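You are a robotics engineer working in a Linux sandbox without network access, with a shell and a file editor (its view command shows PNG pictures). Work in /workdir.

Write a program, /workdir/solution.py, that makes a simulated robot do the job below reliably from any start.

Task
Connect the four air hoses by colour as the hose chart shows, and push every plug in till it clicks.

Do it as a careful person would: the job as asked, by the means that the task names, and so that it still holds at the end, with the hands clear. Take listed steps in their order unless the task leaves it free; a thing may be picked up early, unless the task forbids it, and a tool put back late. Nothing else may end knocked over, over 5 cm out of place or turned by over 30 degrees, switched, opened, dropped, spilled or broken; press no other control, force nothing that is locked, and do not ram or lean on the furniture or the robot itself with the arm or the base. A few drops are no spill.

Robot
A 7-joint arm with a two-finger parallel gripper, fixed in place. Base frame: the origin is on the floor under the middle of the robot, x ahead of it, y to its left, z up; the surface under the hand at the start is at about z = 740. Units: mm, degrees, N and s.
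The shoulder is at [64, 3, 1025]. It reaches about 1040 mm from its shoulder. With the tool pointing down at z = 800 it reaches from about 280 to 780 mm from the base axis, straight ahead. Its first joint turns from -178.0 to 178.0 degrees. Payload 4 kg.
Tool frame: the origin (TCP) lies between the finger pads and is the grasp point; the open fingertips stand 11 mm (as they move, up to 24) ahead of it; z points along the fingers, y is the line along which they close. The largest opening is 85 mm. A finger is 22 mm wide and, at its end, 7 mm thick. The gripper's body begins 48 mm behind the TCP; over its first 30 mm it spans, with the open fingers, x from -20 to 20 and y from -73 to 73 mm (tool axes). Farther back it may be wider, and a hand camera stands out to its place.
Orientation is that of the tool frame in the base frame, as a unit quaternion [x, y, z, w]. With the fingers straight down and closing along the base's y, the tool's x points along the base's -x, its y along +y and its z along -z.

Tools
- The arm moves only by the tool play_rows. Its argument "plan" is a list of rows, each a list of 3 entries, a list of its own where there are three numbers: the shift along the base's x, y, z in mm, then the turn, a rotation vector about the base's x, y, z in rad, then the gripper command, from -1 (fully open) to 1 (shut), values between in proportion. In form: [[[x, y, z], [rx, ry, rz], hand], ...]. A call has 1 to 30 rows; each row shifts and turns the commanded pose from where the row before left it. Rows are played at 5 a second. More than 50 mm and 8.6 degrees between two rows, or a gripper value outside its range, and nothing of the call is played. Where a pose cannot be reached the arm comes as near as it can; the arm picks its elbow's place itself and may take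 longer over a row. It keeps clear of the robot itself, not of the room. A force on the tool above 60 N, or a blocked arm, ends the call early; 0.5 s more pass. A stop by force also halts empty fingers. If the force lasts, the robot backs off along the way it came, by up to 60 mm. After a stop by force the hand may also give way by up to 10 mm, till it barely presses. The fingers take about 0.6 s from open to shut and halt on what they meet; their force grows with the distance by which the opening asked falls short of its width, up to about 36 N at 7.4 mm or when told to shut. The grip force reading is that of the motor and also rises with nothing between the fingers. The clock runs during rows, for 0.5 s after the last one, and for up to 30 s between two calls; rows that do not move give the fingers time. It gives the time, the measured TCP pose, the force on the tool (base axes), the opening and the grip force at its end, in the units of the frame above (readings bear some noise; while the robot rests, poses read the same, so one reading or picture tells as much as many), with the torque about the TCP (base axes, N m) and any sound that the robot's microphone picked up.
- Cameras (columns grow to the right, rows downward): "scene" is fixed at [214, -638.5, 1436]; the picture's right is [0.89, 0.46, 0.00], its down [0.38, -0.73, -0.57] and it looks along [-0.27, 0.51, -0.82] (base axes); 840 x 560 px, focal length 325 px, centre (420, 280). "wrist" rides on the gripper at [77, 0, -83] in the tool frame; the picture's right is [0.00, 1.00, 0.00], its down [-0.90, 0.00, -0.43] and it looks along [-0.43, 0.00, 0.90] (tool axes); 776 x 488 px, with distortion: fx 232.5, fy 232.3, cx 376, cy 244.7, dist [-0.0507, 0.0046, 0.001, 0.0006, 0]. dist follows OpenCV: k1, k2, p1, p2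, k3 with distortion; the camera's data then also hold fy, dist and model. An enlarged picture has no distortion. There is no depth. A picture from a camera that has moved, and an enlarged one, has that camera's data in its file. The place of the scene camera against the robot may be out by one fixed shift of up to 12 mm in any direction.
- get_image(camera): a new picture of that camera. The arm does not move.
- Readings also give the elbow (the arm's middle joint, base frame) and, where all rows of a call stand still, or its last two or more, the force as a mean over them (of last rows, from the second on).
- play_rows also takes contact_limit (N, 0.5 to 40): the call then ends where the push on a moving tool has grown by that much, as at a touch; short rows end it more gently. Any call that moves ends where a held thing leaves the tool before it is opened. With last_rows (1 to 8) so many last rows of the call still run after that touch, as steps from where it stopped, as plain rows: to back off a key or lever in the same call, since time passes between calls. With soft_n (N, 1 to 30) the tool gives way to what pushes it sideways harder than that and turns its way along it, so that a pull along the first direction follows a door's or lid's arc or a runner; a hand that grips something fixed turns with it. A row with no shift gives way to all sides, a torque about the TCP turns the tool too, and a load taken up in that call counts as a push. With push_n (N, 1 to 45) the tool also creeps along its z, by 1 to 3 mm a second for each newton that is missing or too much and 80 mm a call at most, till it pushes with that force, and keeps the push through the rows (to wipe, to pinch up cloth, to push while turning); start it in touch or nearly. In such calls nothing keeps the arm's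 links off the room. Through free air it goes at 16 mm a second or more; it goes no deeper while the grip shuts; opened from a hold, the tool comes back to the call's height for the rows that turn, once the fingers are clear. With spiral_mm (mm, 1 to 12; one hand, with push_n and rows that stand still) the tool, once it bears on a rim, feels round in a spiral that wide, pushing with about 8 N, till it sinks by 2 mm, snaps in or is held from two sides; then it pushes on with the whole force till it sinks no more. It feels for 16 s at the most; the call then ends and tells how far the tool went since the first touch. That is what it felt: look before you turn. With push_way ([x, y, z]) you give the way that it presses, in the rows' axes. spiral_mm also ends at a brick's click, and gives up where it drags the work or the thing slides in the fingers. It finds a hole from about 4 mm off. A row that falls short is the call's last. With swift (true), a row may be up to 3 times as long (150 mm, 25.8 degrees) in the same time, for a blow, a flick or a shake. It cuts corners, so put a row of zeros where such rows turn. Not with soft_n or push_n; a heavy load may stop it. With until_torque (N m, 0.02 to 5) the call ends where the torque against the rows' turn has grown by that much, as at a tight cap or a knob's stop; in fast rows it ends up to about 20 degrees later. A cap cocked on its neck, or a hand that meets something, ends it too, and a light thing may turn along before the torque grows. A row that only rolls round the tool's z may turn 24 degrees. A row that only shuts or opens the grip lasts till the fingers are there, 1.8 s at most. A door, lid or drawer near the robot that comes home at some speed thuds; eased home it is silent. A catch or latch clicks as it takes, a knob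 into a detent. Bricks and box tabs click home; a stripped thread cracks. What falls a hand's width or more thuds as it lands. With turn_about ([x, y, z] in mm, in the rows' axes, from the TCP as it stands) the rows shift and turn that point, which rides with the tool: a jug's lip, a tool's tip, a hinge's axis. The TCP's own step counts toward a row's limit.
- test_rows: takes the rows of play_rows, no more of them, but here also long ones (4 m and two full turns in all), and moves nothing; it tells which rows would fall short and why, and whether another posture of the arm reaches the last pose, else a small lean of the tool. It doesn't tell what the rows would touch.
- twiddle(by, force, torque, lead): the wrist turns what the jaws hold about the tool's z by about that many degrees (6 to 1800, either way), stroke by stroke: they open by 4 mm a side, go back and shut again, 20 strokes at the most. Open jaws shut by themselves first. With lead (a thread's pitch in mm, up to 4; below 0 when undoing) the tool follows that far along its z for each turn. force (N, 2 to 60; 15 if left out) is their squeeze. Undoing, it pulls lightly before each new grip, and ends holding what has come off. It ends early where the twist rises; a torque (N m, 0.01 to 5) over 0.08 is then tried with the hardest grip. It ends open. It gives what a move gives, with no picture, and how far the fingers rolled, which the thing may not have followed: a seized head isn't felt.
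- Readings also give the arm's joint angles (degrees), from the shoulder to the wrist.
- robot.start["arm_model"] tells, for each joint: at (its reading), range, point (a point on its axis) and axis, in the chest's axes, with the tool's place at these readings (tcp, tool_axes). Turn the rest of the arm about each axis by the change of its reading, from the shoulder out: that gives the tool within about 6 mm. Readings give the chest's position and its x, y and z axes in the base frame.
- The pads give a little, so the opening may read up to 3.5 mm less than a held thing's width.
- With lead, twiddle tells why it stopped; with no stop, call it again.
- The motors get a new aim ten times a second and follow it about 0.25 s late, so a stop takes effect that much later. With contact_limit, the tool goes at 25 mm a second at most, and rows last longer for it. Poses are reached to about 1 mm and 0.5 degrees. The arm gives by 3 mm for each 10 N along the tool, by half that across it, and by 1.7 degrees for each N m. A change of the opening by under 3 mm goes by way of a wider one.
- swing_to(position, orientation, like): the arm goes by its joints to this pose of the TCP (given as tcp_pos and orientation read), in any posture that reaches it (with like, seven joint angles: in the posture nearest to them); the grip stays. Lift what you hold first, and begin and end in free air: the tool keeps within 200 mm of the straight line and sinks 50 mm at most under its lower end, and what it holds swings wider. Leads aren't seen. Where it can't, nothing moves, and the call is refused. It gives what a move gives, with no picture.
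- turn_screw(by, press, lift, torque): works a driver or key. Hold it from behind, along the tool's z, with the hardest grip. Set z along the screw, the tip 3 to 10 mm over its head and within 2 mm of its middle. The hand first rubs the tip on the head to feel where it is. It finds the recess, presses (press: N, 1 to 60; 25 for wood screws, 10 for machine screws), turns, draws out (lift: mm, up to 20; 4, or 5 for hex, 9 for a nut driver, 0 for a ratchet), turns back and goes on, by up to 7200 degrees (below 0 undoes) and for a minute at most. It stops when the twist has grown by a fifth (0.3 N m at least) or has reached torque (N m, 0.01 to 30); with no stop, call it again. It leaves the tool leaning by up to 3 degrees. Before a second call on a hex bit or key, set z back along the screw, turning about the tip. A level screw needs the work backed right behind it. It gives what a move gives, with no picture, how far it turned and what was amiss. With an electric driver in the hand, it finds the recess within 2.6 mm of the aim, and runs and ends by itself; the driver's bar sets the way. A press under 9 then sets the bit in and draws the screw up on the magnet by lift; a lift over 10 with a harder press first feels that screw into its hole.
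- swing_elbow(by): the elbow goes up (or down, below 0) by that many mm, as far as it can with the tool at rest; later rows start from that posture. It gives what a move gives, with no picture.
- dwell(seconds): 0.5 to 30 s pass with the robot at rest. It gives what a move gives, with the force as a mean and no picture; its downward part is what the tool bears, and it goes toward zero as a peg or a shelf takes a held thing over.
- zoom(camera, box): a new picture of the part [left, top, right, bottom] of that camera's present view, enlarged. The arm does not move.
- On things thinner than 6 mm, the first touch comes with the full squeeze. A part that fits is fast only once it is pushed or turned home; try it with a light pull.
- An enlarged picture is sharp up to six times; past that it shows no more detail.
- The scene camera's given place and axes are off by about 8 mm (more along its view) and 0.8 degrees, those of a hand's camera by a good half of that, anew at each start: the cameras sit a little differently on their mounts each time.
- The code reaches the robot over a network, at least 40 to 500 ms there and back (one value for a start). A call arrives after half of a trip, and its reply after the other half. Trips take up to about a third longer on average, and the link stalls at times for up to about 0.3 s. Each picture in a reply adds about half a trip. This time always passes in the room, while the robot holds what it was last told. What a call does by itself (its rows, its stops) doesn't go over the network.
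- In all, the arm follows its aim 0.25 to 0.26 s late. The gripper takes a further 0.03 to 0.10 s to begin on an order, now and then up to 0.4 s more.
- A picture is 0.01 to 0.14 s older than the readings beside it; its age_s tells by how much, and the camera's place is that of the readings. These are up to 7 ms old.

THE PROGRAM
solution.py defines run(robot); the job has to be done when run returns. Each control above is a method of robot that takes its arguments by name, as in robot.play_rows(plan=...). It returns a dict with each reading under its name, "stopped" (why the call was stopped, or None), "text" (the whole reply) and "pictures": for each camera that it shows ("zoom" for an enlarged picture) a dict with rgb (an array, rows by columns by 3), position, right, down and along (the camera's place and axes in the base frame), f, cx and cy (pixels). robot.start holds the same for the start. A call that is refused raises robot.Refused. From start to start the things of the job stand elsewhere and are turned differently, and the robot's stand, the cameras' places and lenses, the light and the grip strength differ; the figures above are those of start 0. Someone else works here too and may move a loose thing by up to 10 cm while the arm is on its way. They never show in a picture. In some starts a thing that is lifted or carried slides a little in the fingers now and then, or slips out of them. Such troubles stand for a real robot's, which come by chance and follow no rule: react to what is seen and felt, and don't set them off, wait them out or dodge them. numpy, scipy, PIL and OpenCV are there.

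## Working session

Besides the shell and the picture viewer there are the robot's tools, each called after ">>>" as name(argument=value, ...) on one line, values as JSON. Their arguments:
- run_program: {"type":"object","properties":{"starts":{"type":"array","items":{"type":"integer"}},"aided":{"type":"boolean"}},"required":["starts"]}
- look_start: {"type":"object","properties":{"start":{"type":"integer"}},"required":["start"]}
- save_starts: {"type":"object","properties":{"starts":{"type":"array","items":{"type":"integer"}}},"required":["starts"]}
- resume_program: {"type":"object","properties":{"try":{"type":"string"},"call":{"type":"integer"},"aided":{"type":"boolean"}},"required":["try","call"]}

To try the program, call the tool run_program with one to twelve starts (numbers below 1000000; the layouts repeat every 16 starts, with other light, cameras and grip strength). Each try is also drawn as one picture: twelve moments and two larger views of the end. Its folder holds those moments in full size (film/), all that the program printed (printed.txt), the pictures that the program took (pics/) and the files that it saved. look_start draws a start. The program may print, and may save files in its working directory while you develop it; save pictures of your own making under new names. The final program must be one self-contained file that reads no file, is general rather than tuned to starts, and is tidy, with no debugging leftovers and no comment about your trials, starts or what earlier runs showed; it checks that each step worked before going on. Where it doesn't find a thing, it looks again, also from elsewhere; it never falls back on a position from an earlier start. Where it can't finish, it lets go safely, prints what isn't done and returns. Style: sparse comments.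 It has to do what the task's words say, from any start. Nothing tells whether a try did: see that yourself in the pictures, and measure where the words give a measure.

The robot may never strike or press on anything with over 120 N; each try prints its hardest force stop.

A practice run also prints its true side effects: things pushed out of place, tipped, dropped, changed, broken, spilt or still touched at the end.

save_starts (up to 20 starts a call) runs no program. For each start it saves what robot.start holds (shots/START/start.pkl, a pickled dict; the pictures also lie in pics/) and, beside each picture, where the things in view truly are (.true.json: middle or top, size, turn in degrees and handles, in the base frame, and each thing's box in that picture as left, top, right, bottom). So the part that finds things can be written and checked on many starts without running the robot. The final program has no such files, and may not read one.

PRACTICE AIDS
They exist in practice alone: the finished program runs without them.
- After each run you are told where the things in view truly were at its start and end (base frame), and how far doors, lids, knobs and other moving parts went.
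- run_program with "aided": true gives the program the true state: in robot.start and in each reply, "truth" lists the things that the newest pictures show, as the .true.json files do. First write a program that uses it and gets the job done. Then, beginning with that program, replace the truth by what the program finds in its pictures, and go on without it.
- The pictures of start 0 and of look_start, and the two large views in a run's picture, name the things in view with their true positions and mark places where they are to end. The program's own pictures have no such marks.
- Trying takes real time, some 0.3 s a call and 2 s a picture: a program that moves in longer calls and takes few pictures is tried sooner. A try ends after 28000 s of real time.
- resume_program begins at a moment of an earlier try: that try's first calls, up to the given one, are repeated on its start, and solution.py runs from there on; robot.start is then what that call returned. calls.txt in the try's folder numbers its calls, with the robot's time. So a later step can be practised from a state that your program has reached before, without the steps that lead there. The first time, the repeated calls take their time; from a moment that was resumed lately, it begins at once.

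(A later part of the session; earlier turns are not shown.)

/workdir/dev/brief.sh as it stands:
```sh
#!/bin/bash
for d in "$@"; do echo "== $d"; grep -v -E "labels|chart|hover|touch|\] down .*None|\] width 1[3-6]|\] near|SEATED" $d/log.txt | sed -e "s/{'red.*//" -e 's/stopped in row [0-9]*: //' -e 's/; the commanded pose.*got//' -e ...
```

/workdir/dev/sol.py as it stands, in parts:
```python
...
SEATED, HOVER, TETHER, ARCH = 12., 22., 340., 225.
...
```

```bash
cd /workdir && cat > dev/brief.py <<'E'
import sys,re
# brief.py [-a] dirs : condensed log; repeated trouble cycles are folded
for d in sys.argv[1:]:
    d,_,rng=d.partition(':');lo,hi=(map(int,rng.split('-')) if rng else (0,9999))
    print('==',d);out=[]
    for l in open(d+'/log.txt'):
        m=re.match(r'\[(\d+)\]',l)
        if m and not lo<=int(m[1])<=hi: continue
        if re.search(r'labels|chart|hover|touch|\] down .*None|\] width 1[3-6]|\] near|SEATED|calibration',l): continue
        l=re.sub(r"\{'red.*",'',l.strip());l=re.sub(r'stopped in row \d+: ','',l);l=re.sub(r'; the commanded pose (now lies.*?got|is now the measured one)','',l)
        l=l.replace('the force on the tool changed by as much as was asked','LIMIT').replace('it sank and bears again, or is held from two sides','SANK').replace('|0.00)',')').replace(' lead 0.0','').replace(',-0','').replace(',0|','|').replace(',0)',')').replace('inspect','I').replace(' flip ','/').replace('lean ','')
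        l=re.sub(r' +',' ',l);l=re.sub(r' \([^)]*\|0\.[0-3]\d\)','',l)
        m=re.match(r"\[\d+\] pushed 14 \[(.*?)\] \[.*\] \['snap'\] SANK ([\d.]+)",l)
        if m and 'PLAN' in out[-1]: out[-1]+=' OK['+' '.join('%.0f'%float(x) for x in m[1].split())+']';continue
        if 'PLAN' in l and out and ' I ' in out[-1]: out.pop()
        out.append(l[:190])
    last={}
    for l in out:
        k=re.sub(r'[-\d.]+','',l)
        if not('PLAN' in l or 'pushed' in l):
            last[k]=last.get(k,0)+1
            if last[k]>2: continue
        else: last={}
        print(l)
E
python3 dev/brief.py runs/015_start{0,2,3}
```

```text
== runs/015_start0
[44] PLAN red A cost 1.95 55/1 from (-170,-203,7|-6|0.69) to (-36,-160,91|85) easy 96 top 100
[64] pushed 14 [-1.4 -0.62 0.67] [-1.4 1.2 9.7] ['snap'] None 16.1
[82] PLAN red None cost 1.24 0/1 from (-139,-160,7|116|0.74) to (-182,-180,17|-165) easy 0 top 30
[97] HEARD thud
[111] PLAN green D cost 2.99 35/-1 from (368,-222,7|-142|0.70) to (209,-161,91|135) easy -128 top 100 OK[0 0 1]
[145] PLAN green None cost 0.95 0/1 from (303,-169,7|-63|0.69) to (438,-180,17|-15) easy 0 top 30
[173] PLAN blue 1 cost 4.42 45/1 from (-116,-99,7|23|0.75) to (0,0,90|25) easy 67 top 100 OK[1 -1 1]
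[205] PLAN blue None cost 1.19 0/1 from (-111,-12,7|-108|0.61) to (-222,-100,17|-165) easy 0 top 30
[237] PLAN black 4 cost 5.05 22/1 from (355,-55,7|-164|0.67) to (180,-1,90|-145) easy 74 top 100 OK[1 4 -1]
[268] I black (358,-104,7|-68|0.63) 
[268] shift 8.1 drag 2.95
[268] PLAN black None cost 2.95 -25/1 lead 62.0 from (334,-48,7|-64) to (396,-9,17|-15) easy 0 top 30
[277] width 2.3 [ 0.7 -0.2 -0.2]
[300] I red (-217,-199,7|153|0.68) 
[300] direct 7.05 least 0.0 shift 0.46
[300] PLAN red None cost 0.46 0/1 from (-217,-199,7|153|0.68) to (-262,-140,17|165) easy 0 top 30
[323] PLAN red 2 cost 4.41 55/1 from (-262,-138,7|146|0.72) to (60,90|25) easy -87 top 100 OK[1 0 -0]
[355] PLAN green 3 cost 5.36 45/-1 from (439,-181,7|-25|0.67) to (120,-1,91|-85) easy 144 top 100 OK[1 1 2]
[375] stopped LIMIT [ 0. -2. -1.8] 26.5
[376] stopped LIMIT [ 0.7 -1.8 -2.5] 26.5
[376] UNHOOK [ 0.7 -1.8 -2.5] [-0.08, -0.09, 0.07] LIMIT
[378] stopped LIMIT [-1.4 0.2 -1.2] 26.5
[379] stopped LIMIT [-1.4 -0.3 -1.2] 26.5
[380] UNHOOK [-0.8 -0.3 -2. ] [-0.08, -0.12, 0.04] LIMIT
[382] UNHOOK [-2.4 1. -2.5] [-0.11, -0.18, 0.07] LIMIT
[385] UNHOOK [-3.4 2.7 -2.5] [-0.13, -0.15, 0.03] LIMIT
[390] HEARD pop
[390] travel: the arm was stopped: the arm was blocked
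[391] HEARD thud
[404] PLAN blue C cost 5.05 55/1 from (-222,-100,7|-140|0.74) to (149,-160,91|-155) easy 93 top 175 OK[2 -1 2]
[439] PLAN black B cost 3.08 55/1 from (449,-35,7|-33|0.69) to (24,-160,91|-25) easy -101 top 135 OK[1 1 2]
== runs/015_start2
[47] PLAN red A cost 3.43 55/1 from (-102,-177,7|-5|0.71) to (-34,-160,90|55) easy 95 top 100 OK[1 0 -0]
[82] I red (-88,-135,7|62|0.73) 
[82] TROUBLE no free place to look from
[96] PLAN green D cost 4.82 35/-1 from (261,-249,7|-159|0.69) to (211,-159,90|145) easy -111 top 100 OK[-2 -0 2]
[128] I green (236,-199,7|-110|0.60) 
[136] shift None drag 7.09
[136] PLAN green None cost 7.09 0/-1 lead 77.0 from (265,-129,7|-114) to (387,-166,17|-15) easy 0 top 70
[144] width 0.1 [1.3 1.5 0.2]
[147] TROUBLE the fingers did not close on the green end alone
[159] PLAN blue 1 cost 3.59 22/-1 from (-123,-19,7|-32|0.69) to (0,0,90|-45) easy -58 top 100 OK[1 -2 2]
[191] PLAN blue None cost 1.13 0/1 from (-134,-63,7|-106|0.72) to (-221,-59,17|-165) easy 0 top 30
[217] PLAN black 4 cost 6.72 10/-1 from (262,0,7|-170|0.54) to (180,1,90|-125) easy 0 top 100 OK[1 -1 3]
[251] PLAN black None cost 6.96 0/-1 from (261,-42,7|-96|0.57) to (439,-59,17|-15) easy 0 top 30
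[280] I red (-88,-135,7|62|0.73) 
[280] TROUBLE no free place to look from
[292] I red (-88,-135,7|63|0.72) 
[292] TROUBLE no free place to look from
[364] I green (225,-230,7|-95|0.64) 
[364] direct None least 0.0 shift 1.67
[364] PLAN green None cost 1.67 0/1 from (225,-230,7|-95|0.64) to (439,-179,17|-15) easy 0 top 30
[395] PLAN green 3 cost 2.08 55/1 from (442,-181,10|-17,-14|0.70) to (120,1,91|155) easy 136 top 100 OK[1 0 -1]
[434] PLAN blue C cost 3.38 35/-1 from (-221,-59,7|-135|0.73) to (151,-159,91|-165) easy 89 top 100 OK[1 -1 3]
[457] TROUBLE no free place to look from
[459] TROUBLE no free place to look from
== runs/015_start3
[45] PLAN red A cost 2.0 55/1 from (-130,-144,7|-3|0.73) to (-34,-160,90|45) easy 93 top 100 OK[-1 -1 2]
[78] PLAN red None cost 1.75 0/1 from (-114,-103,7|68|0.74) to (-261,-179,17|-165) easy 0 top 30
[106] PLAN green D cost 3.38 22/1 from (386,-148,7|154|0.69) to (211,-158,91|155) easy -64 top 100 OK[1 1 0]
[137] PLAN green None cost 2.11 30/1 from (388,-98,7|59|0.68) to (439,-59,17|15) easy 0 top 30
[165] PLAN blue 1 cost 6.37 22/-1 from (-151,-22,7|-18|0.72) to (0,0,91|-25) easy 108 top 100 OK[0 -0 4]
[199] PLAN blue None cost 4.11 0/1 from (-95,24,7|-151|0.65) to (-221,-19,17|165) easy 0 top 30
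[230] I black (275,-170,7|147|0.60) (250,-207,7|147|0.51) 
[230] direct 7.41 least 0.0 shift 5.37
[230] PLAN black None cost 5.37 0/1 from (275,-170,7|147|0.60) to (319,-59,17|105) easy 0 top 70
[257] PLAN black 4 cost 9.78 55/1 from (250,-207,7|150|0.57) to (180,1,90|175) easy -60 top 100
[264] down [1.13 1.19 3.22] LIMIT
[267] TROUBLE the fingers met something beside the plug
[282] PLAN black 4 cost 2.05 55/1 from (320,-59,7|108|0.62) to (180,1,90|175) easy 0 top 100 OK[0 0 -4]
[302] pushed 20 [0.71 0.95 0.51] [-1.7 7.8 20.9] ['snap'] None 16.3
[316] I black (244,-198,7|-105|0.51) 
[316] shift None drag 4.81
[316] PLAN black None cost 4.81 0/-1 lead 92.0 from (268,-112,7|-110) to (297,-36,17|15) easy 0 top 70
[323] width 2.3 [-1.1 -0.2 -0.1]
[324] stopped LIMIT [-0.4 1.3 -1.1] 2.3
[325] stopped LIMIT [-0.2 1.2 -3.1] 2.3
[330] TROUBLE the black end was held up on its way
[342] PLAN red 2 cost 2.68 55/1 from (-264,-180,7|162|0.72) to (60,0,91|-25) easy -102 top 100 OK[-3 -0 0]
[378] PLAN green 3 cost 4.87 55/1 from (437,-54,7|57|0.72) to (120,1,91|-85) easy 62 top 135 OK[-3 1 -1]
[400] pushed 20 [-2.32 1.12 1.2 ] [-8.4 10.5 20.4] ['snap'] None 13.9
[417] I blue (-221,-22,7|-180|0.72) 
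[417] direct 14.48 least 0.0 shift 1.87
[417] PLAN blue None cost 1.87 0/1 from (-221,-22,7|-180|0.72) to (-261,-59,17|135) easy 0 top 30
[433] HEARD thud
[442] I blue (-241,-30,7|-163|0.68) 
[442] direct 11.4 least 3.0 shift 1.27
[442] PLAN blue None cost 1.27 0/1 from (-241,-30,7|-163|0.68) to (-261,-99,17|-165) easy 0 top 30
[466] PLAN blue C cost 7.91 55/1 from (-228,-84,7|-146|0.66) to (151,-159,91|-145) easy 100 top 100
[476] stopped the held thing left the tool [-0.3 -0.4 0. ] 0.3
[479] TROUBLE the blue end slipped in the fingers
[489] PLAN blue C cost 8.88 35/-1 from (-153,-118,7|-124|0.68) to (151,-159,91|-155) easy 78 top 135 OK[2 1 1]
[522] I black (240,-195,7|-112|0.54) 
[522] shift None drag 4.34
[522] direct None least 0.0 shift 4.34
[522] PLAN black None cost 4.34 0/-1 lead 112.0 from (277,-94,7|-114) to (323,-80,17|-15) easy 0 top 70
[530] width 2.6 [ 0. -0.6 0.1]
[531] stopped LIMIT [-0.2 1.4 -1.2] 2.6
[532] stopped LIMIT [-1.2 2.8 -3.9] 2.6
[537] TROUBLE the black end was held up on its way
[546] I black (238,-195,7|-111|0.49) 
[564] I black (238,-195,7|-113|0.55) 
[564] shift None drag 5.63
[564] direct None least 0.0 shift 5.63
[564] PLAN black None cost 5.63 0/-1 lead 157.0 from (295,-59,7|-125) to (293,-48,17|15) easy 0 top 120
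[572] width 2.5 [0.5 0.4 0.9]
[573] stopped LIMIT [-1.4 2.7 -1.1] 2.5
[578] TROUBLE the black end was held up on its way
[592] I black (238,-198,7|-112|0.53) 
[592] shift None drag 4.87
[592] direct None least 0.0 shift 4.87
[592] PLAN black None cost 4.87 0/-1 lead 132.0 from (278,-82,18|-112,4) to (310,-44,17|15) easy 0 top 70
[599] width 2.0 [ 0.4 0.3 -0.4]
[600] stopped LIMIT [-0.7 1.1 -2.2] 2.0
[601] stopped LIMIT [-2.1 1.7 -2.7] 2.0
[606] TROUBLE the black end was held up on its way
[620] I black (238,-198,7|-111|0.54) 
[620] shift None drag 4.23
[620] direct None least 0.0 shift 4.23
[620] PLAN black None cost 4.23 0/-1 lead 112.0 from (270,-99,22|-105,-3) to (323,-80,17|-15) easy 0 top 70
[628] width 2.0 [ 0. -0.6 -0.1]
[629] stopped LIMIT [-1. 1.7 -3.2] 2.0
[634] TROUBLE the black end was held up on its way
[643] I black 
[661] I black (238,-198,7|-112|0.54) 
[661] shift None drag 5.5
[661] direct None least 0.0 shift 5.5
[661] PLAN black None cost 5.5 25/-1 lead 92.0 from (266,-118,22|-107,-20) to (377,4,17|15) easy 0 top 70
[668] width 1.8 [ 0.3 -0.3 -0.3]
[669] stopped LIMIT [-0.5 1.6 -3.1] 1.8
[674] TROUBLE the black end was held up on its way
[686] I black (238,-196,7|-111|0.48) 
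[704] I black (238,-196,9|-114,3|0.55) 
[704] shift None drag 6.36
[704] direct None least 0.0 shift 6.36
[704] PLAN black None cost 6.36 0/1 lead 112.0 from (271,-100,30|-108,-2) to (323,-80,17|-15) easy 0 top 70
[712] width 2.2 [-0.5 0. 0.2]
[713] stopped LIMIT [-0.1 2.1 -3.9] 2.2
[718] TROUBLE the black end was held up on its way
[729] I black (238,-195,7|-112|0.47) 
[747] I black (238,-195,7|-112|0.54) (61,-153,9|101,-28|0.44) 
[747] shift None drag 7.28
[747] direct None least 0.0 shift 7.28
[747] PLAN black None cost 7.28 25/1 lead 92.0 from (264,-116,28|-106,-17) to (337,4,17|15) easy 0 top 70
[758] width 2.8 [-0.5 0.4 0. ]
[759] stopped LIMIT [-1.4 1.6 -3.5] 2.8
[764] TROUBLE the black end was held up on its way
```

```bash
cd /workdir && wc -l src/*.py dev/*.py && cat src/a_core.py
```

```text
   404 src/a_core.py
   263 src/b_move.py
   324 src/c_survey.py
   244 src/d_sight.py
   237 src/e_plan.py
   354 src/f_work.py
    35 dev/base.py
    24 dev/brief.py
    14 dev/build.py
    51 dev/debug.py
    46 dev/ex.py
    35 dev/geo.py
    73 dev/kin.py
    24 dev/lay.py
    11 dev/mont.py
    18 dev/run_survey.py
  1877 dev/sol.py
    30 dev/t1.py
    55 dev/t2.py
    69 dev/t3.py
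    12 dev/t4.py
    14 dev/t5.py
    21 dev/t6.py
     9 dev/tile.py
    13 dev/top.py
    16 dev/tz.py
  4273 total
"""Connect four air hoses as the hose chart shows and click every plug home."""
import functools
import itertools
from collections import namedtuple

import cv2
import numpy as np
from PIL import Image, ImageDraw, ImageFont
from scipy import ndimage
from scipy.optimize import least_squares, linear_sum_assignment
from scipy.sparse.csgraph import connected_components, dijkstra
from scipy.spatial import cKDTree
from scipy.spatial.transform import Rotation as Rot

UP = np.array([0., 0., 1.])
COLOURS = ("red", "green", "blue", "black")
VALVE, GRIPPER, CYLINDER = "1234", "AB", "CD"

# Sizes of the parts in mm. A plug's place is the middle of its hexagon.
TABLE_GUESS = 740.
PORT_HEIGHT, BLOCK_HEIGHT, PORT_PITCH, LABEL_OFFSET = 56.5, 42.5, 60., 25.
HEX_FLAT, HEX_CORNER, HEX_HALF = 7., 8.08, 12.
NOSE_RADIUS, NOSE_END, FERRULE_RADIUS, FERRULE_END = 4., 24., 4.5, -22.
CHART_WIDTH, CHART_HEIGHT, CHART_LEAN = 420., 305., np.radians(29)
CHART_CIRCLES = np.array([[x, 214.] for x in (-102, -34, 34, 102)]
                         + [[x, 74.] for x in (-142, -74, 68, 136)])
# Boxes round the middle of a block's ports: left, right, front, back, height.
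BLOCK_BOXES = {
    VALVE: [(-119, 119, -36, 22, 43), (-112, 112, 20, 52, 40), (-146, 146, -35, 28, 5)],
    GRIPPER: [(-55, 55, -41, 20, 43), (-42, 42, -88, -40, 34), (-71, 71, -35, 27, 5)],
    CYLINDER: [(-47, 47, -34, 20, 43), (46, 77, -12, 8, 32), (-47, 47, -46, 38, 5)],
}
FINGER_TIP, FINGER_HALF = 24., 11.
CAMERA = np.array([77., 0., -83.])
CAMERA_AXES = np.array([[0, -0.903, -0.429], [1, 0, 0], [0, -0.429, 0.903]])
CAMERA_AIM = np.array([-0.32, 0., 0.947])
SEATED, HOVER, TETHER, ARCH = 12., 22., 340., 225.
PLUG_WIDTHS, HOSE_WIDTHS = (11.5, 17.3), (0.9, 10.)
SURE, LIKELY = 0.6, 0.5

Pose = namedtuple("Pose", "p R")
# With a `lead`, it stands for a place on the hose that many mm behind the plug.
Plug = namedtuple("Plug", "centre axis roll score free lead", defaults=(0., 0., UP, 0.))
Way = namedtuple("Way", "cost poses postures rising")
Move = namedtuple("Move", "cost plug hold opening end easy port way", defaults=(None, None))


class Trouble(Exception):
    """A step did not work out."""


def unit(v):
    v = np.asarray(v, float)
    return v / np.sqrt((v * v).sum(-1, keepdims=True) + 1e-18)


def dist(a, b):
    return np.linalg.norm(np.subtract(a, b), axis=-1)


def flat(v):
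    return np.asarray(v, float) * [1, 1, 0]


def heading(deg):
    a = np.radians(deg)
    return np.stack([np.cos(a), np.sin(a), np.zeros_like(a)], -1)


def bearing(v):
    return np.degrees(np.arctan2(v[..., 1], v[..., 0]))


def wrap(deg):
    return (deg + 180) % 360 - 180


def angle_between(a, b):
    return np.degrees(np.arccos(np.clip(np.sum(unit(a) * unit(b), -1), -1, 1)))


def ramp(x, low, high):
    return np.clip((x - low) / (high - low), 0, 1)


def frame(z, x):
    z = unit(z)
    x = unit(x - z * (z @ x))
    return np.column_stack([x, np.cross(z, x), z])


def aimed(yaw, tilt):
    """Axes whose z leans by `tilt` from straight down towards the heading `yaw`; y is level."""
    s, c = np.sin(np.radians(tilt)), np.cos(np.radians(tilt))
    return frame(heading(yaw) * s - UP * c, heading(yaw) * c + UP * s)


def aim_of(R):
    yaw = bearing(np.cross(UP, R[:, 1]))
    return yaw, np.degrees(np.arctan2(R[:, 2] @ heading(yaw), -R[2, 2]))


def turn(axis, deg):
    return Rot.from_rotvec(unit(axis) * np.radians(deg)).as_matrix()


def plane_turn(angle, i, j):
    m = np.zeros(np.shape(angle) + (3, 3))
    m[..., 3 - i - j, 3 - i - j] = 1
    m[..., i, i] = m[..., j, j] = np.cos(angle)
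    m[..., j, i], m[..., i, j] = np.sin(angle), -np.sin(angle)
    return m


def rz(angle):
    return plane_turn(angle, 0, 1)


def ry(angle):
    return plane_turn(angle, 2, 0)


def rotation_between(Ra, Rb):
    return Rot.from_matrix(Rb @ Ra.T).as_rotvec()


def between(a, b, step=35., degrees=10.):
    """Poses on the straight way from a (left out) to b."""
    w = rotation_between(a.R, b.R)
    n = int(max(dist(a.p, b.p) / step, np.degrees(np.linalg.norm(w)) / degrees)) + 1
    return [Pose(a.p + (b.p - a.p) * t, Rot.from_rotvec(w * t).as_matrix() @ a.R)
            for t in np.arange(1, n + 1) / n]


def steps(length, step=40.):
    n = int(length / step) + 1
    return np.arange(1, n + 1) / n


def shifted(pose, by):
    return Pose(pose.p + by, pose.R)


def sample(image, uv):
    uv = np.clip(uv, -1e4, 1e4).astype(np.float32)
    return cv2.remap(image, uv[..., 0], uv[..., 1], cv2.INTER_LINEAR)


def grid(origin, right, up, half_w, half_h, step):
    """Points of a plane, laid out as a picture."""
    a = np.arange(-half_w, half_w + step / 2, step)[None, :, None]
    b = np.arange(half_h, -half_h - step / 2, -step)[:, None, None]
    return origin + a * right + b * up


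class View:
    """A picture with its camera; `mount` corrects how the camera sits on the hand."""

    def __init__(self, picture, hand=None, mount=np.zeros(6)):
        self.picture, self.hand, self.rgb = picture, hand, picture["rgb"]
        axes = np.column_stack([picture[k] for k in ("right", "down", "along")])
        self.pos = picture["position"] + axes @ mount[:3]
        self.axes = axes @ Rot.from_rotvec(mount[3:]).as_matrix()
        self.f = np.array([picture["f"], picture.get("fy", picture["f"])])
        self.centre = np.array([picture["cx"], picture["cy"]])
        self.dist = picture.get("dist")

    def remounted(self, mount):
        return View(self.picture, self.hand, mount)

    def depth(self, points):
        return (points - self.pos) @ self.axes[:, 2]

    def scale(self, points):
        return self.f[0] / np.maximum(self.depth(points), 1)

    def project(self, points):
        c = (points - self.pos) @ self.axes
        xy = c[..., :2] / np.maximum(c[..., 2:], 1e-3)
        if self.dist is not None:
            k1, k2, p1, p2, k3 = self.dist
            x, y = xy[..., 0], xy[..., 1]
            r = np.minimum(x * x + y * y, 9)
            xy = np.stack([x * k + 2 * p1 * x * y + p2 * (r + 2 * x * x),
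                           y * k + 2 * p2 * x * y + p1 * (r + 2 * y * y)], -1)
        return xy * self.f + self.centre

    def rays(self, uv):
        xy = (uv - self.centre) / self.f
        if self.dist is not None and len(xy):
            xy = cv2.undistortPoints(xy[:, None], np.eye(3), np.array(self.dist))[:, 0]
        return unit(np.column_stack([xy, np.ones(len(xy))]) @ self.axes.T)

    def cut(self, points):
        return sample(self.rgb, self.project(points))

    def unhidden(self, boxes=()):
        """Mask of the pixels that neither the hand nor the given boxes cover."""
        mask = np.ones(self.rgb.shape[:2], np.uint8)
        c = (self.hand[:, :3] - self.pos) @ self.axes
        balls = self.hand[(c[:, 2] > self.hand[:, 3]) & (c[:, 2] > 0.4 * np.linalg.norm(c, axis=1))]
        for uv, r in zip(self.project(balls[:, :3]), self.scale(balls[:, :3]) * balls[:, 3]):
            cv2.circle(mask, (int(uv[0]), int(uv[1])), int(1.15 * r + 1 + self.f[0] / 80), 0, -1)
        for centre, axes, half in boxes:
            points = centre + (np.array(list(itertools.product(np.linspace(-1, 1, 7), repeat=3))) * (half + 2)) @ axes.T
            points = points[self.depth(points) > 0.35 * dist(points, self.pos)]
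            if len(points):
                cv2.fillConvexPoly(mask, cv2.convexHull(self.project(points).astype(np.int32)), 0)
        return mask

    def sees(self, points, boxes=()):
        ahead = self.depth(points) > 0.35 * dist(points, self.pos)
        return (sample(self.unhidden(boxes), self.project(points)) > 0) & ahead


class Arm:
    """The arm as shoulder, elbow and wrist; exact enough to choose postures."""

    SWIVELS = np.arange(-90, 91, 10.)

    def __init__(self, start):
        model = start["arm_model"]
        points = np.array(model["point"]) + start["chest position"]
        self.shoulder = np.array([points[0, 0], points[0, 1], points[1, 2]])
        self.upper, self.fore = dist(points[3], points[1]), dist(points[5], points[3])
        self.hand = dist(model["tcp"], model["point"][5])
        self.low, self.high = np.array(model["range"]).T
        self.low[3] = 16

    def forward(self, q):
        q = np.radians(q)
        a = rz(q[..., 0]) @ ry(q[..., 1])
        b = a @ rz(-q[..., 2]) @ ry(q[..., 3])
        c = b @ rz(-q[..., 4]) @ ry(q[..., 5]) @ rz(np.pi - q[..., 6])
        elbow = self.shoulder + self.upper * a[..., 2]
        wrist = elbow + self.fore * b[..., 2]
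        return Pose(wrist + self.hand * c[..., 2], c), elbow, wrist

    def inverse(self, pose):
        """Postures that reach the pose, and how awkward each is."""
        d = pose.p - self.hand * pose.R[:, 2] - self.shoulder
        span = np.linalg.norm(d)
        bend = (span ** 2 - self.upper ** 2 - self.fore ** 2) / (2 * self.upper * self.fore)
        if abs(bend) >= 1:
            return np.zeros((0, 7)), np.zeros(0)
        d = d / span
        side = unit(np.cross(UP, d))
        swivel = np.radians(self.SWIVELS)[:, None]
        out = np.cos(swivel) * np.cross(d, side) + np.sin(swivel) * side
        c = (span ** 2 + self.upper ** 2 - self.fore ** 2) / (2 * span * self.upper)
        u = c * d + np.sqrt(1 - c * c) * out
        q1, q2 = np.arctan2(u[:, 1], u[:, 0]), np.arccos(u[:, 2])
        a = rz(q1) @ ry(q2)
        f = np.einsum("nij,ni->nj", a, span * d - self.upper * u)
        q3, q4 = -np.arctan2(f[:, 1], f[:, 0]), np.full(len(u), np.arccos(bend))
        m = (a @ rz(-q3) @ ry(q4)).transpose(0, 2, 1) @ pose.R
        q5, q6 = -np.arctan2(m[:, 1, 2], m[:, 0, 2]), np.arccos(np.clip(m[:, 2, 2], -1, 1))
        q7 = np.pi - np.arctan2(m[:, 2, 1], -m[:, 2, 0])
        q = np.degrees(np.column_stack([q1, q2, q3, q4, q5, q6, q7]))
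        q = wrap(np.vstack([q, q * [1, 1, 1, 1, 1, -1, 1] + [0, 0, 0, 0, 180, 0, 180]]))
        slack = np.minimum(q - self.low, self.high - q).min(1)
        cost = ((np.tile(self.SWIVELS, 2) / 55) ** 2 + 2 * ramp(slack, 22, 5)
                + 2 * ramp(abs(q[:, 5]), 25, 5) + 2 * ramp(abs(q[:, 2]), 90, 130))
        return q[slack > 5], cost[slack > 5]

    def reachable(self, pose):
        """The pose, moved in or out if the wrist would be too far or too near."""
        d = pose.p - self.hand * pose.R[:, 2] - self.shoulder
        span = np.clip(np.linalg.norm(d), 285, self.upper + self.fore - 18)
        return shifted(pose, unit(flat(d)) * np.sqrt(max(span ** 2 - d[2] ** 2, 0)) - flat(d))

    def links(self, q):
        _, elbow, wrist = self.forward(q)
        parts = [self.shoulder + (elbow - self.shoulder) * t for t in (0.7, 1)]
        parts += [elbow + (wrist - elbow) * t for t in (0.25, 0.5, 0.75)]
        centres = np.stack(parts, -2)
        return np.concatenate([centres, np.full(centres.shape[:-1] + (1,), 58.)], -1)


N_TIPS = 24


@functools.lru_cache(64)
def hand_model(width):
    """Spheres (x, y, z, radius) in the tool frame; the first N_TIPS are the pads."""
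    y = width / 2
    balls = [(x, s * (y + 3.5), z, 3.5)
             for s in (-1, 1) for x in (-7.5, 0, 7.5) for z in (20.5, 12, 3, -7)]
    for s in (-1, 1):
        balls += [(0, s * (y + 8), 6, 8), (0, s * (y + 10), -6, 10), (0, s * (y + 8), -24, 18),
                  (0, s * (y + 24), -24, 14), (0, s * (0.55 * y + 40), -44, 16),
                  (0, s * (0.25 * y + 51), -66, 16), (0, s * 24, -46, 19), (0, s * 26, -78, 22),
                  (-42, s * 12, -95, 15), (-42, s * 12, -112, 15),
                  (81, s * 9, -96, 19), (61, s * 30, -153, 19)]
    balls += [(0, 0, -66, 21), (52, 0, -113, 9), (61, 0, -153, 19), (0, 0, -122, 40),
              (0, 0, -165, 41), (0, 0, -210, 41), (0, 0, -255, 46), (0, 0, -310, 54)]
    return np.array(balls, float)


def plug_model(centre, axis):
    return np.array([[*(centre + s * axis), r]
                     for s, r in ((20, 4.5), (7, 8.3), (0, 8.3), (-7, 8.3), (-18, 5))])


def placed(balls, pose):
    centres = np.einsum("...ij,nj->...ni", pose.R, balls[:, :3]) + pose.p[..., None, :]
    return np.concatenate([centres, np.broadcast_to(balls[:, 3:], centres.shape[:-1] + (1,))], -1)


def stacked(poses):
    return Pose(np.array([q.p for q in poses]), np.array([q.R for q in poses]))


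class World:
    """What is known of the bench, for keeping clear of it."""

    def __init__(self, shoulder):
        self.shoulder, self.table = shoulder, TABLE_GUESS
        self.ports, self.seated, self.traces, self.boxes, self.chart_boxes = {}, {}, {}, [], []
        self.chart = self.middle = self.right = self.back = self.hoses = None

    def set_ports(self, ports, back):
        self.ports = ports
        self.middle = np.mean(list(ports.values()), 0)
        self.table = self.middle[2] - PORT_HEIGHT
        self.back, self.right = back, np.cross(back, UP)
        self.boxes = []
        for names, boxes in BLOCK_BOXES.items():
            row = np.array([ports[n] for n in names])
            right = unit(flat(row[-1] - row[0]))
            axes = frame(UP, right * np.sign(right @ self.right))
            foot = row.mean(0) - PORT_HEIGHT * UP
            for x0, x1, y0, y1, h in boxes:
                self.boxes.append((foot + axes @ [(x0 + x1) / 2, (y0 + y1) / 2, h / 2], axes,
                                   np.array([x1 - x0, y1 - y0, h]) / 2))

    def set_chart(self, chart):
        self.chart = foot, right, up = chart
        self.chart_boxes = [
            (foot + up * CHART_HEIGHT / 2, frame(up, right), np.array([CHART_WIDTH / 2 + 8, 9, CHART_HEIGHT / 2 + 8])),
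            (foot + np.cross(UP, right) * 115 + UP * 30, frame(UP, right), np.array([CHART_WIDTH / 2 + 8, 85, 30]))]

    def gap(self, balls, table=True, skip=None):
        """Distance of each sphere from the hard things, but for the port `skip`."""
        p = balls[..., :3].reshape(-1, 3)
        posts = np.array([[*self.shoulder + 60 * UP, 70]] + [
            [*top[:2], top[2] + 40 * (name in self.seated), 9.5] for name, top in self.ports.items() if name != skip])
        out = np.hypot(p[:, :1] - posts[:, 0], p[:, 1:2] - posts[:, 1]) - posts[:, 3]
        d = np.hypot(np.maximum(out, 0), np.maximum(p[:, 2:] - posts[:, 2], 0)).min(1)
        if self.boxes:
            centres, axes, halves = (np.array(v) for v in zip(*self.boxes, *self.chart_boxes))
            e = abs((p - centres[:, None]) @ axes) - halves[:, None]
            outside = np.maximum(e, 0)
            inside = np.minimum(np.maximum(np.maximum(e[..., 0], e[..., 1]), e[..., 2]), 0)
            d = np.minimum(d, (np.sqrt(np.einsum("bni,bni->bn", outside, outside)) + inside).min(0))
        if table:
            d = np.minimum(d, p[:, 2] - self.table)
        return d.reshape(balls.shape[:-1]) - balls[..., 3]

    def plug_in(self, name, colour):
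        """Note a seated plug; a finished hose counts as an upright arch till it is seen again."""
        other = self.anchor(colour)
        self.seated[name] = colour
        if other is not None:
            t = np.linspace(0, np.pi, 60)[:, None]
            span = flat(self.ports[name] - other)
            self.traces[colour] = other + span * (1 - np.cos(t)) / 2 + UP * (ARCH - 34) * np.sin(t)

    def room_at(self, point):
        return float(self.gap(np.r_[point, 0], table=False))

    def floor_under(self, point, reach):
        """The height of the table or of the highest block within reach of a place."""
        return max([self.table] + [centre[2] + half[2] for centre, axes, half in self.boxes
                                   if (abs((point - centre) @ axes) < half + reach)[:2].all()])

    def outward(self, place):
        return self.right * (1 if (place - self.middle) @ self.right > 0 else -1)

    def anchor(self, colour):
        """Where the hose leaves its seated plug, if it has one."""
        tops = [self.ports[name] + (SEATED - FERRULE_END) * UP for name, c in self.seated.items() if c == colour]
        return tops[0] if tops else None

    def hose_gap(self, balls):
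        if self.hoses is None:
            return np.full(balls.shape[:-1], 1e3)
        return np.minimum(self.hoses.query(balls[..., :3], distance_upper_bound=120)[0], 120) - balls[..., 3]

    def mind_hoses(self, colour=None, plug=None):
        """Choose the traced hoses to keep clear of: all but one colour, or all but one plug of it."""
        parts = [np.zeros((0, 3))] + [p for c, p in self.traces.items() if c != colour]
        if plug is not None and colour in self.traces:
            own, reach = self.traces[colour], 30 if plug.lead else 17
            along = np.clip((own - plug.centre) @ plug.axis, -reach, reach)
            parts.append(own[dist(own, plug.centre + along[:, None] * plug.axis) > (18 if plug.lead else 12)])
        points = np.vstack(parts)
        self.hoses = cKDTree(points) if len(points) else None

    def top_near(self, place, reach):
        """The height of the highest hose or block within reach of a place."""
        points = np.vstack([self.middle] + list(self.traces.values()))
        return max(points[dist(flat(points), flat(place)) < reach, 2].max(initial=0), self.middle[2] + 35)
```

```bash
cd /workdir && cat src/b_move.py
```

```text
class Mover:
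    """Moves the arm, works the fingers and takes pictures."""

    def __init__(self, robot):
        self.robot, self.start, self.state = robot, robot.start, robot.start
        self.arm = Arm(robot.start)
        self.world = World(self.arm.shoulder)
        self.opening = robot.start["width"]
        self.mount = np.zeros(6)
        self.sounds = []

    @property
    def pose(self):
        return Pose(np.array(self.state["tcp_pos"]), Rot.from_quat(self.state["orientation"]).as_matrix())

    @property
    def joints(self):
        return np.array(self.state["joint angles"])

    @property
    def width(self):
        return self.state["width"]

    @property
    def force(self):
        return np.array(self.state["contact_force"])

    def call(self, control, **arguments):
        try:
            reply = getattr(self.robot, control)(**arguments)
        except self.robot.Refused as refusal:
            trace(control, arguments, {"refused": refusal})  # dbg
            raise Trouble(f"{control} was refused: {refusal}") from None
        if "heard" in reply:
            self.sounds.append(str(reply["heard"]))
        if "tcp_pos" in reply:
            self.state = reply
        trace(control, arguments, reply)  # dbg
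        return reply

    def row(self, shift=(0, 0, 0), rotation=(0, 0, 0)):
        return [[float(v) for v in shift], [float(v) for v in rotation],
                float(np.clip(1 - 2 * self.opening / 85, -1, 1))]

    def grip(self, opening):
        self.opening = opening
        self.call("play_rows", plan=[self.row()] * 2)

    def glide(self, poses, limit=None, step=40.):
        """Go straight from pose to pose; false if something stopped the arm."""
        rows, last = [], self.pose
        for goal in poses:
            for pose in between(last, goal, step, 7.):
                rows.append(self.row(pose.p - last.p, rotation_between(last.R, pose.R)))
                last = pose
        options = {} if limit is None else {"contact_limit": limit}
        for i in range(0, len(rows), 30):
            reply = self.call("play_rows", plan=rows[i:i + 30], **options)
            if reply["stopped"] or "out of reach" in reply["text"]:
                return False
        return True

    def trim(self, pose, tolerance):
        for _ in range(2):
            if dist(self.pose.p, pose.p) > tolerance:
                self.glide([pose], 4)

    def settle(self, pose):
        """Make up the last few millimetres to a pose; the joints do that more exactly than rows."""
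        self.trim(pose, 4)
        if 0.5 < dist(self.pose.p, pose.p) < 6:
            try:
                self.swing(pose, self.joints)
            except Trouble:
                self.trim(pose, 1.5)

    def swing(self, pose, q):
        reply = self.call("swing_to", position=[float(v) for v in pose.p], like=[float(v) for v in q],
                          orientation=[float(v) for v in Rot.from_matrix(pose.R).as_quat()])
        if reply["stopped"]:
            raise Trouble(f"the arm was stopped: {reply['stopped']}")

    def postures(self, pose):
        q, cost = self.arm.inverse(pose)
        if len(q):
            links = self.arm.links(q)
            keep = self.world.gap(links).min(1) > 15
            keep &= (links[:, 1, :3] - self.arm.shoulder) @ unit(flat(pose.p - self.arm.shoulder)) > -60
            q, cost = q[keep], cost[keep]
        return q, cost

    def track(self, poses, start, pull=1.):
        """The cheapest smooth run of postures along the poses, with its cost; None if there is none."""
        layers, total = [], None
        for pose in poses:
            q, cost = self.postures(pose)
            if not len(q):
                return None
            if total is None:
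                total, parent = cost + pull * abs(q - start).max(1) / 60, None
            else:
                change = q[:, None] - layers[-1][0]
                steps = total + (change ** 2).sum(2) / 1500 + 1e4 * (abs(change).max(2) > 38)
                total, parent = steps.min(1) + cost * 4 / len(poses), steps.argmin(1)
            layers.append((q, parent))
            if total.min() >= 1e4:
                return None
        i, run = total.argmin(), []
        for q, parent in reversed(layers):
            run.append(q[i])
            i = None if parent is None else parent[i]
        return run[::-1], total.min()

    def follow(self, poses, run, tries=1):
        """Glide along tracked poses, putting the elbow back where it strays; returns how many were passed.

        After a touch it goes on, up to `tries` times in all, unless something keeps pulling.
        """
        done = 0
        while done < len(poses) and tries:
            part = poses[done:done + 4]
            if self.glide(part, 4):
                done += len(part)
                if run and done < len(poses) and abs(self.joints - run[done - 1]).max() > 25:
                    self.mend_posture(part[-1], run[done - 1])
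            else:
                note("stopped", self.state["stopped"], self.force, self.width)  # dbg
                done += int(np.argmin([dist(self.pose.p, pose.p) for pose in part]))
                tries -= 1
                if np.linalg.norm(self.force) > 3 or self.width < 0.5:
                    break
        return done

    def mend_posture(self, pose, q):
        if self.swing_margin(self.joints, q, hoses=False) > 0:
            try:
                self.swing(pose, q)
            except Trouble:
                pass

    def pursue(self, poses, tries):
        """Follow poses for which no postures were planned; true if the last is reached."""
        run = self.track(poses, self.joints, 6)
        return self.follow(poses, run and run[0], tries) == len(poses)

    def swing_margin(self, a, b, hoses=True):
        """How much room is to spare when the joints go evenly from a to b."""
        q = np.linspace(a, b, int(abs(b - a).max() / 3) + 2)
        pose = self.arm.forward(q)[0]
        hand = placed(hand_model(self.width), pose)
        balls = np.concatenate([hand, self.arm.links(q)], 1)
        room = self.world.gap(balls).min(1)
        if hoses:
            room = np.minimum(room, self.world.hose_gap(balls).min(1) + 8)
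        if self.world.chart is None:
            room = np.minimum(room, (hand[..., 2] - hand[..., 3]).min(1) - self.world.table - 245)
        moved = np.minimum(dist(pose.p, pose.p[0]), dist(pose.p, pose.p[-1]))
        need = np.minimum(min(room[0], room[-1]) - 4 + 0.15 * moved, 28)
        return (room - need).min()

    def route(self, goal, q):
        """Postures by way of which the arm gets to q through free air."""
        def raised(pose, near, height):
            if height == 0:
                return [near]
            for inward in (0, 70, 140):
                pull = unit(flat(self.arm.shoulder - pose.p))
                options, cost = self.postures(shifted(pose, UP * height + pull * inward))
                if len(options):
                    return [near, options[(abs(options - near).max(1) / 25 + cost).argmin()]]
            return None

        best, heights = None, (0, 70, 150, 260)
        for h0, h1 in sorted(itertools.product(heights, heights), key=sum):
            out, back = raised(self.pose, self.joints, h0), raised(goal, q, h1)
            if out is None or back is None:
                continue
            way = out + back[::-1]
            legs = list(zip(way, way[1:]))
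            margin = min(self.swing_margin(a, b) for a, b in legs)
            if margin > 0:
                return way
            if min(self.swing_margin(a, b, hoses=False) for a, b in legs) > 0:
                if best is None or margin > best[0]:
                    best = margin, way
        if best is None:
            raise Trouble("no free way for the arm")
        return best[1]

    def travel(self, goal, q):
        way = self.route(goal, q)
        stops = []
        for a, b in zip(way, way[1:]):
            stops += list(np.linspace(a, b, int(abs(b - a).max() / 75) + 2)[1:])
        for stop in stops[:-1]:
            self.swing(self.arm.forward(stop)[0], stop)
        self.swing(goal, q)

    def go_to_any(self, choices):
        """Travel to the handiest of the (pose, cost) choices that has room."""
        ranked = []
        for pose, extra in choices:
            q, cost = self.postures(pose)
            if not len(q):
                continue
            hand = placed(hand_model(self.width), pose)
            if self.world.gap(hand).min() < 35 or self.world.hose_gap(hand).min() < 25:
                continue
            cost = cost + extra + abs(q - self.joints).max(1) / 45
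            ranked.append((cost.min(), pose, q[cost.argmin()]))
        for _, pose, q in sorted(ranked, key=lambda r: r[0])[:8]:
            try:
                return self.travel(pose, q)
            except Trouble as trouble:
                note("travel:", trouble)  # dbg
                continue
        raise Trouble("no free place to look from")

    def look_at(self, target, distances, way=-UP, facing=None, floor=0., show=None):
        """Put the camera where it sees the target along `way`, the fingers above `floor`.

        It is turned so that the hand hides few of the points `show`.
        """
        choices = []
        for k, distance in enumerate(distances):
            for lean, side in [(0, 0)] + [(12, s) for s in range(0, 360, 90)]:
                sight = turn(heading(side), lean) @ unit(way)
                eye = target - sight * distance
                for yaw in range(0, 360, 20):
                    R = frame(sight, heading(yaw)) @ frame(CAMERA_AIM, np.array([1., 0, 0])).T
                    pose = Pose(eye - R @ CAMERA, R)
                    wrong = 0 if facing is None else abs(wrap(yaw - facing)) / 12
                    if pose.p[2] < floor or wrong >= 4:
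                        continue
                    if show is not None:
                        x, y, z = ((show - eye) @ R @ CAMERA_AXES).T
                        hidden = (y > 0.06 * z + 0.75 * np.maximum(abs(x) - 0.3 * z, 0)) | (abs(y) > 0.9 * z)
                        wrong += 8 * np.mean(hidden | (abs(x) > 1.35 * z))
                    choices.append((pose, 1.5 * k + lean / 10 + wrong))
        self.go_to_any(choices)

    def view(self, reply):
        picture = next(iter(reply["pictures"].values()))
        return View(picture, placed(hand_model(self.width), self.pose), self.mount)

    def picture(self):
        return self.view(self.call("get_image", camera="wrist"))

    def zoom(self, points, margin):
        """An enlarged picture of the points with `margin` mm round them."""
        start = Pose(np.array(self.start["tcp_pos"]), Rot.from_quat(self.start["orientation"]).as_matrix())
        points = np.atleast_2d(points)
        then = (points - self.pose.p) @ self.pose.R @ start.R.T + start.p
        lens = View(self.start["pictures"]["wrist"], None, self.mount)
        uv, pad = lens.project(then), margin * lens.scale(then)[:, None]
        size = np.array(lens.rgb.shape[1::-1])
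        low, high = np.clip((uv - pad).min(0), 0, size), np.clip((uv + pad).max(0), 0, size)
        half = size / 2 * np.clip(((high - low) / size).max(), 1 / 6.5, 1)
        middle = np.clip((low + high) / 2, half, size - half)
        box = [int(v) for v in np.r_[middle - half, middle + half]]
        return self.view(self.call("zoom", camera="wrist", box=box))
```

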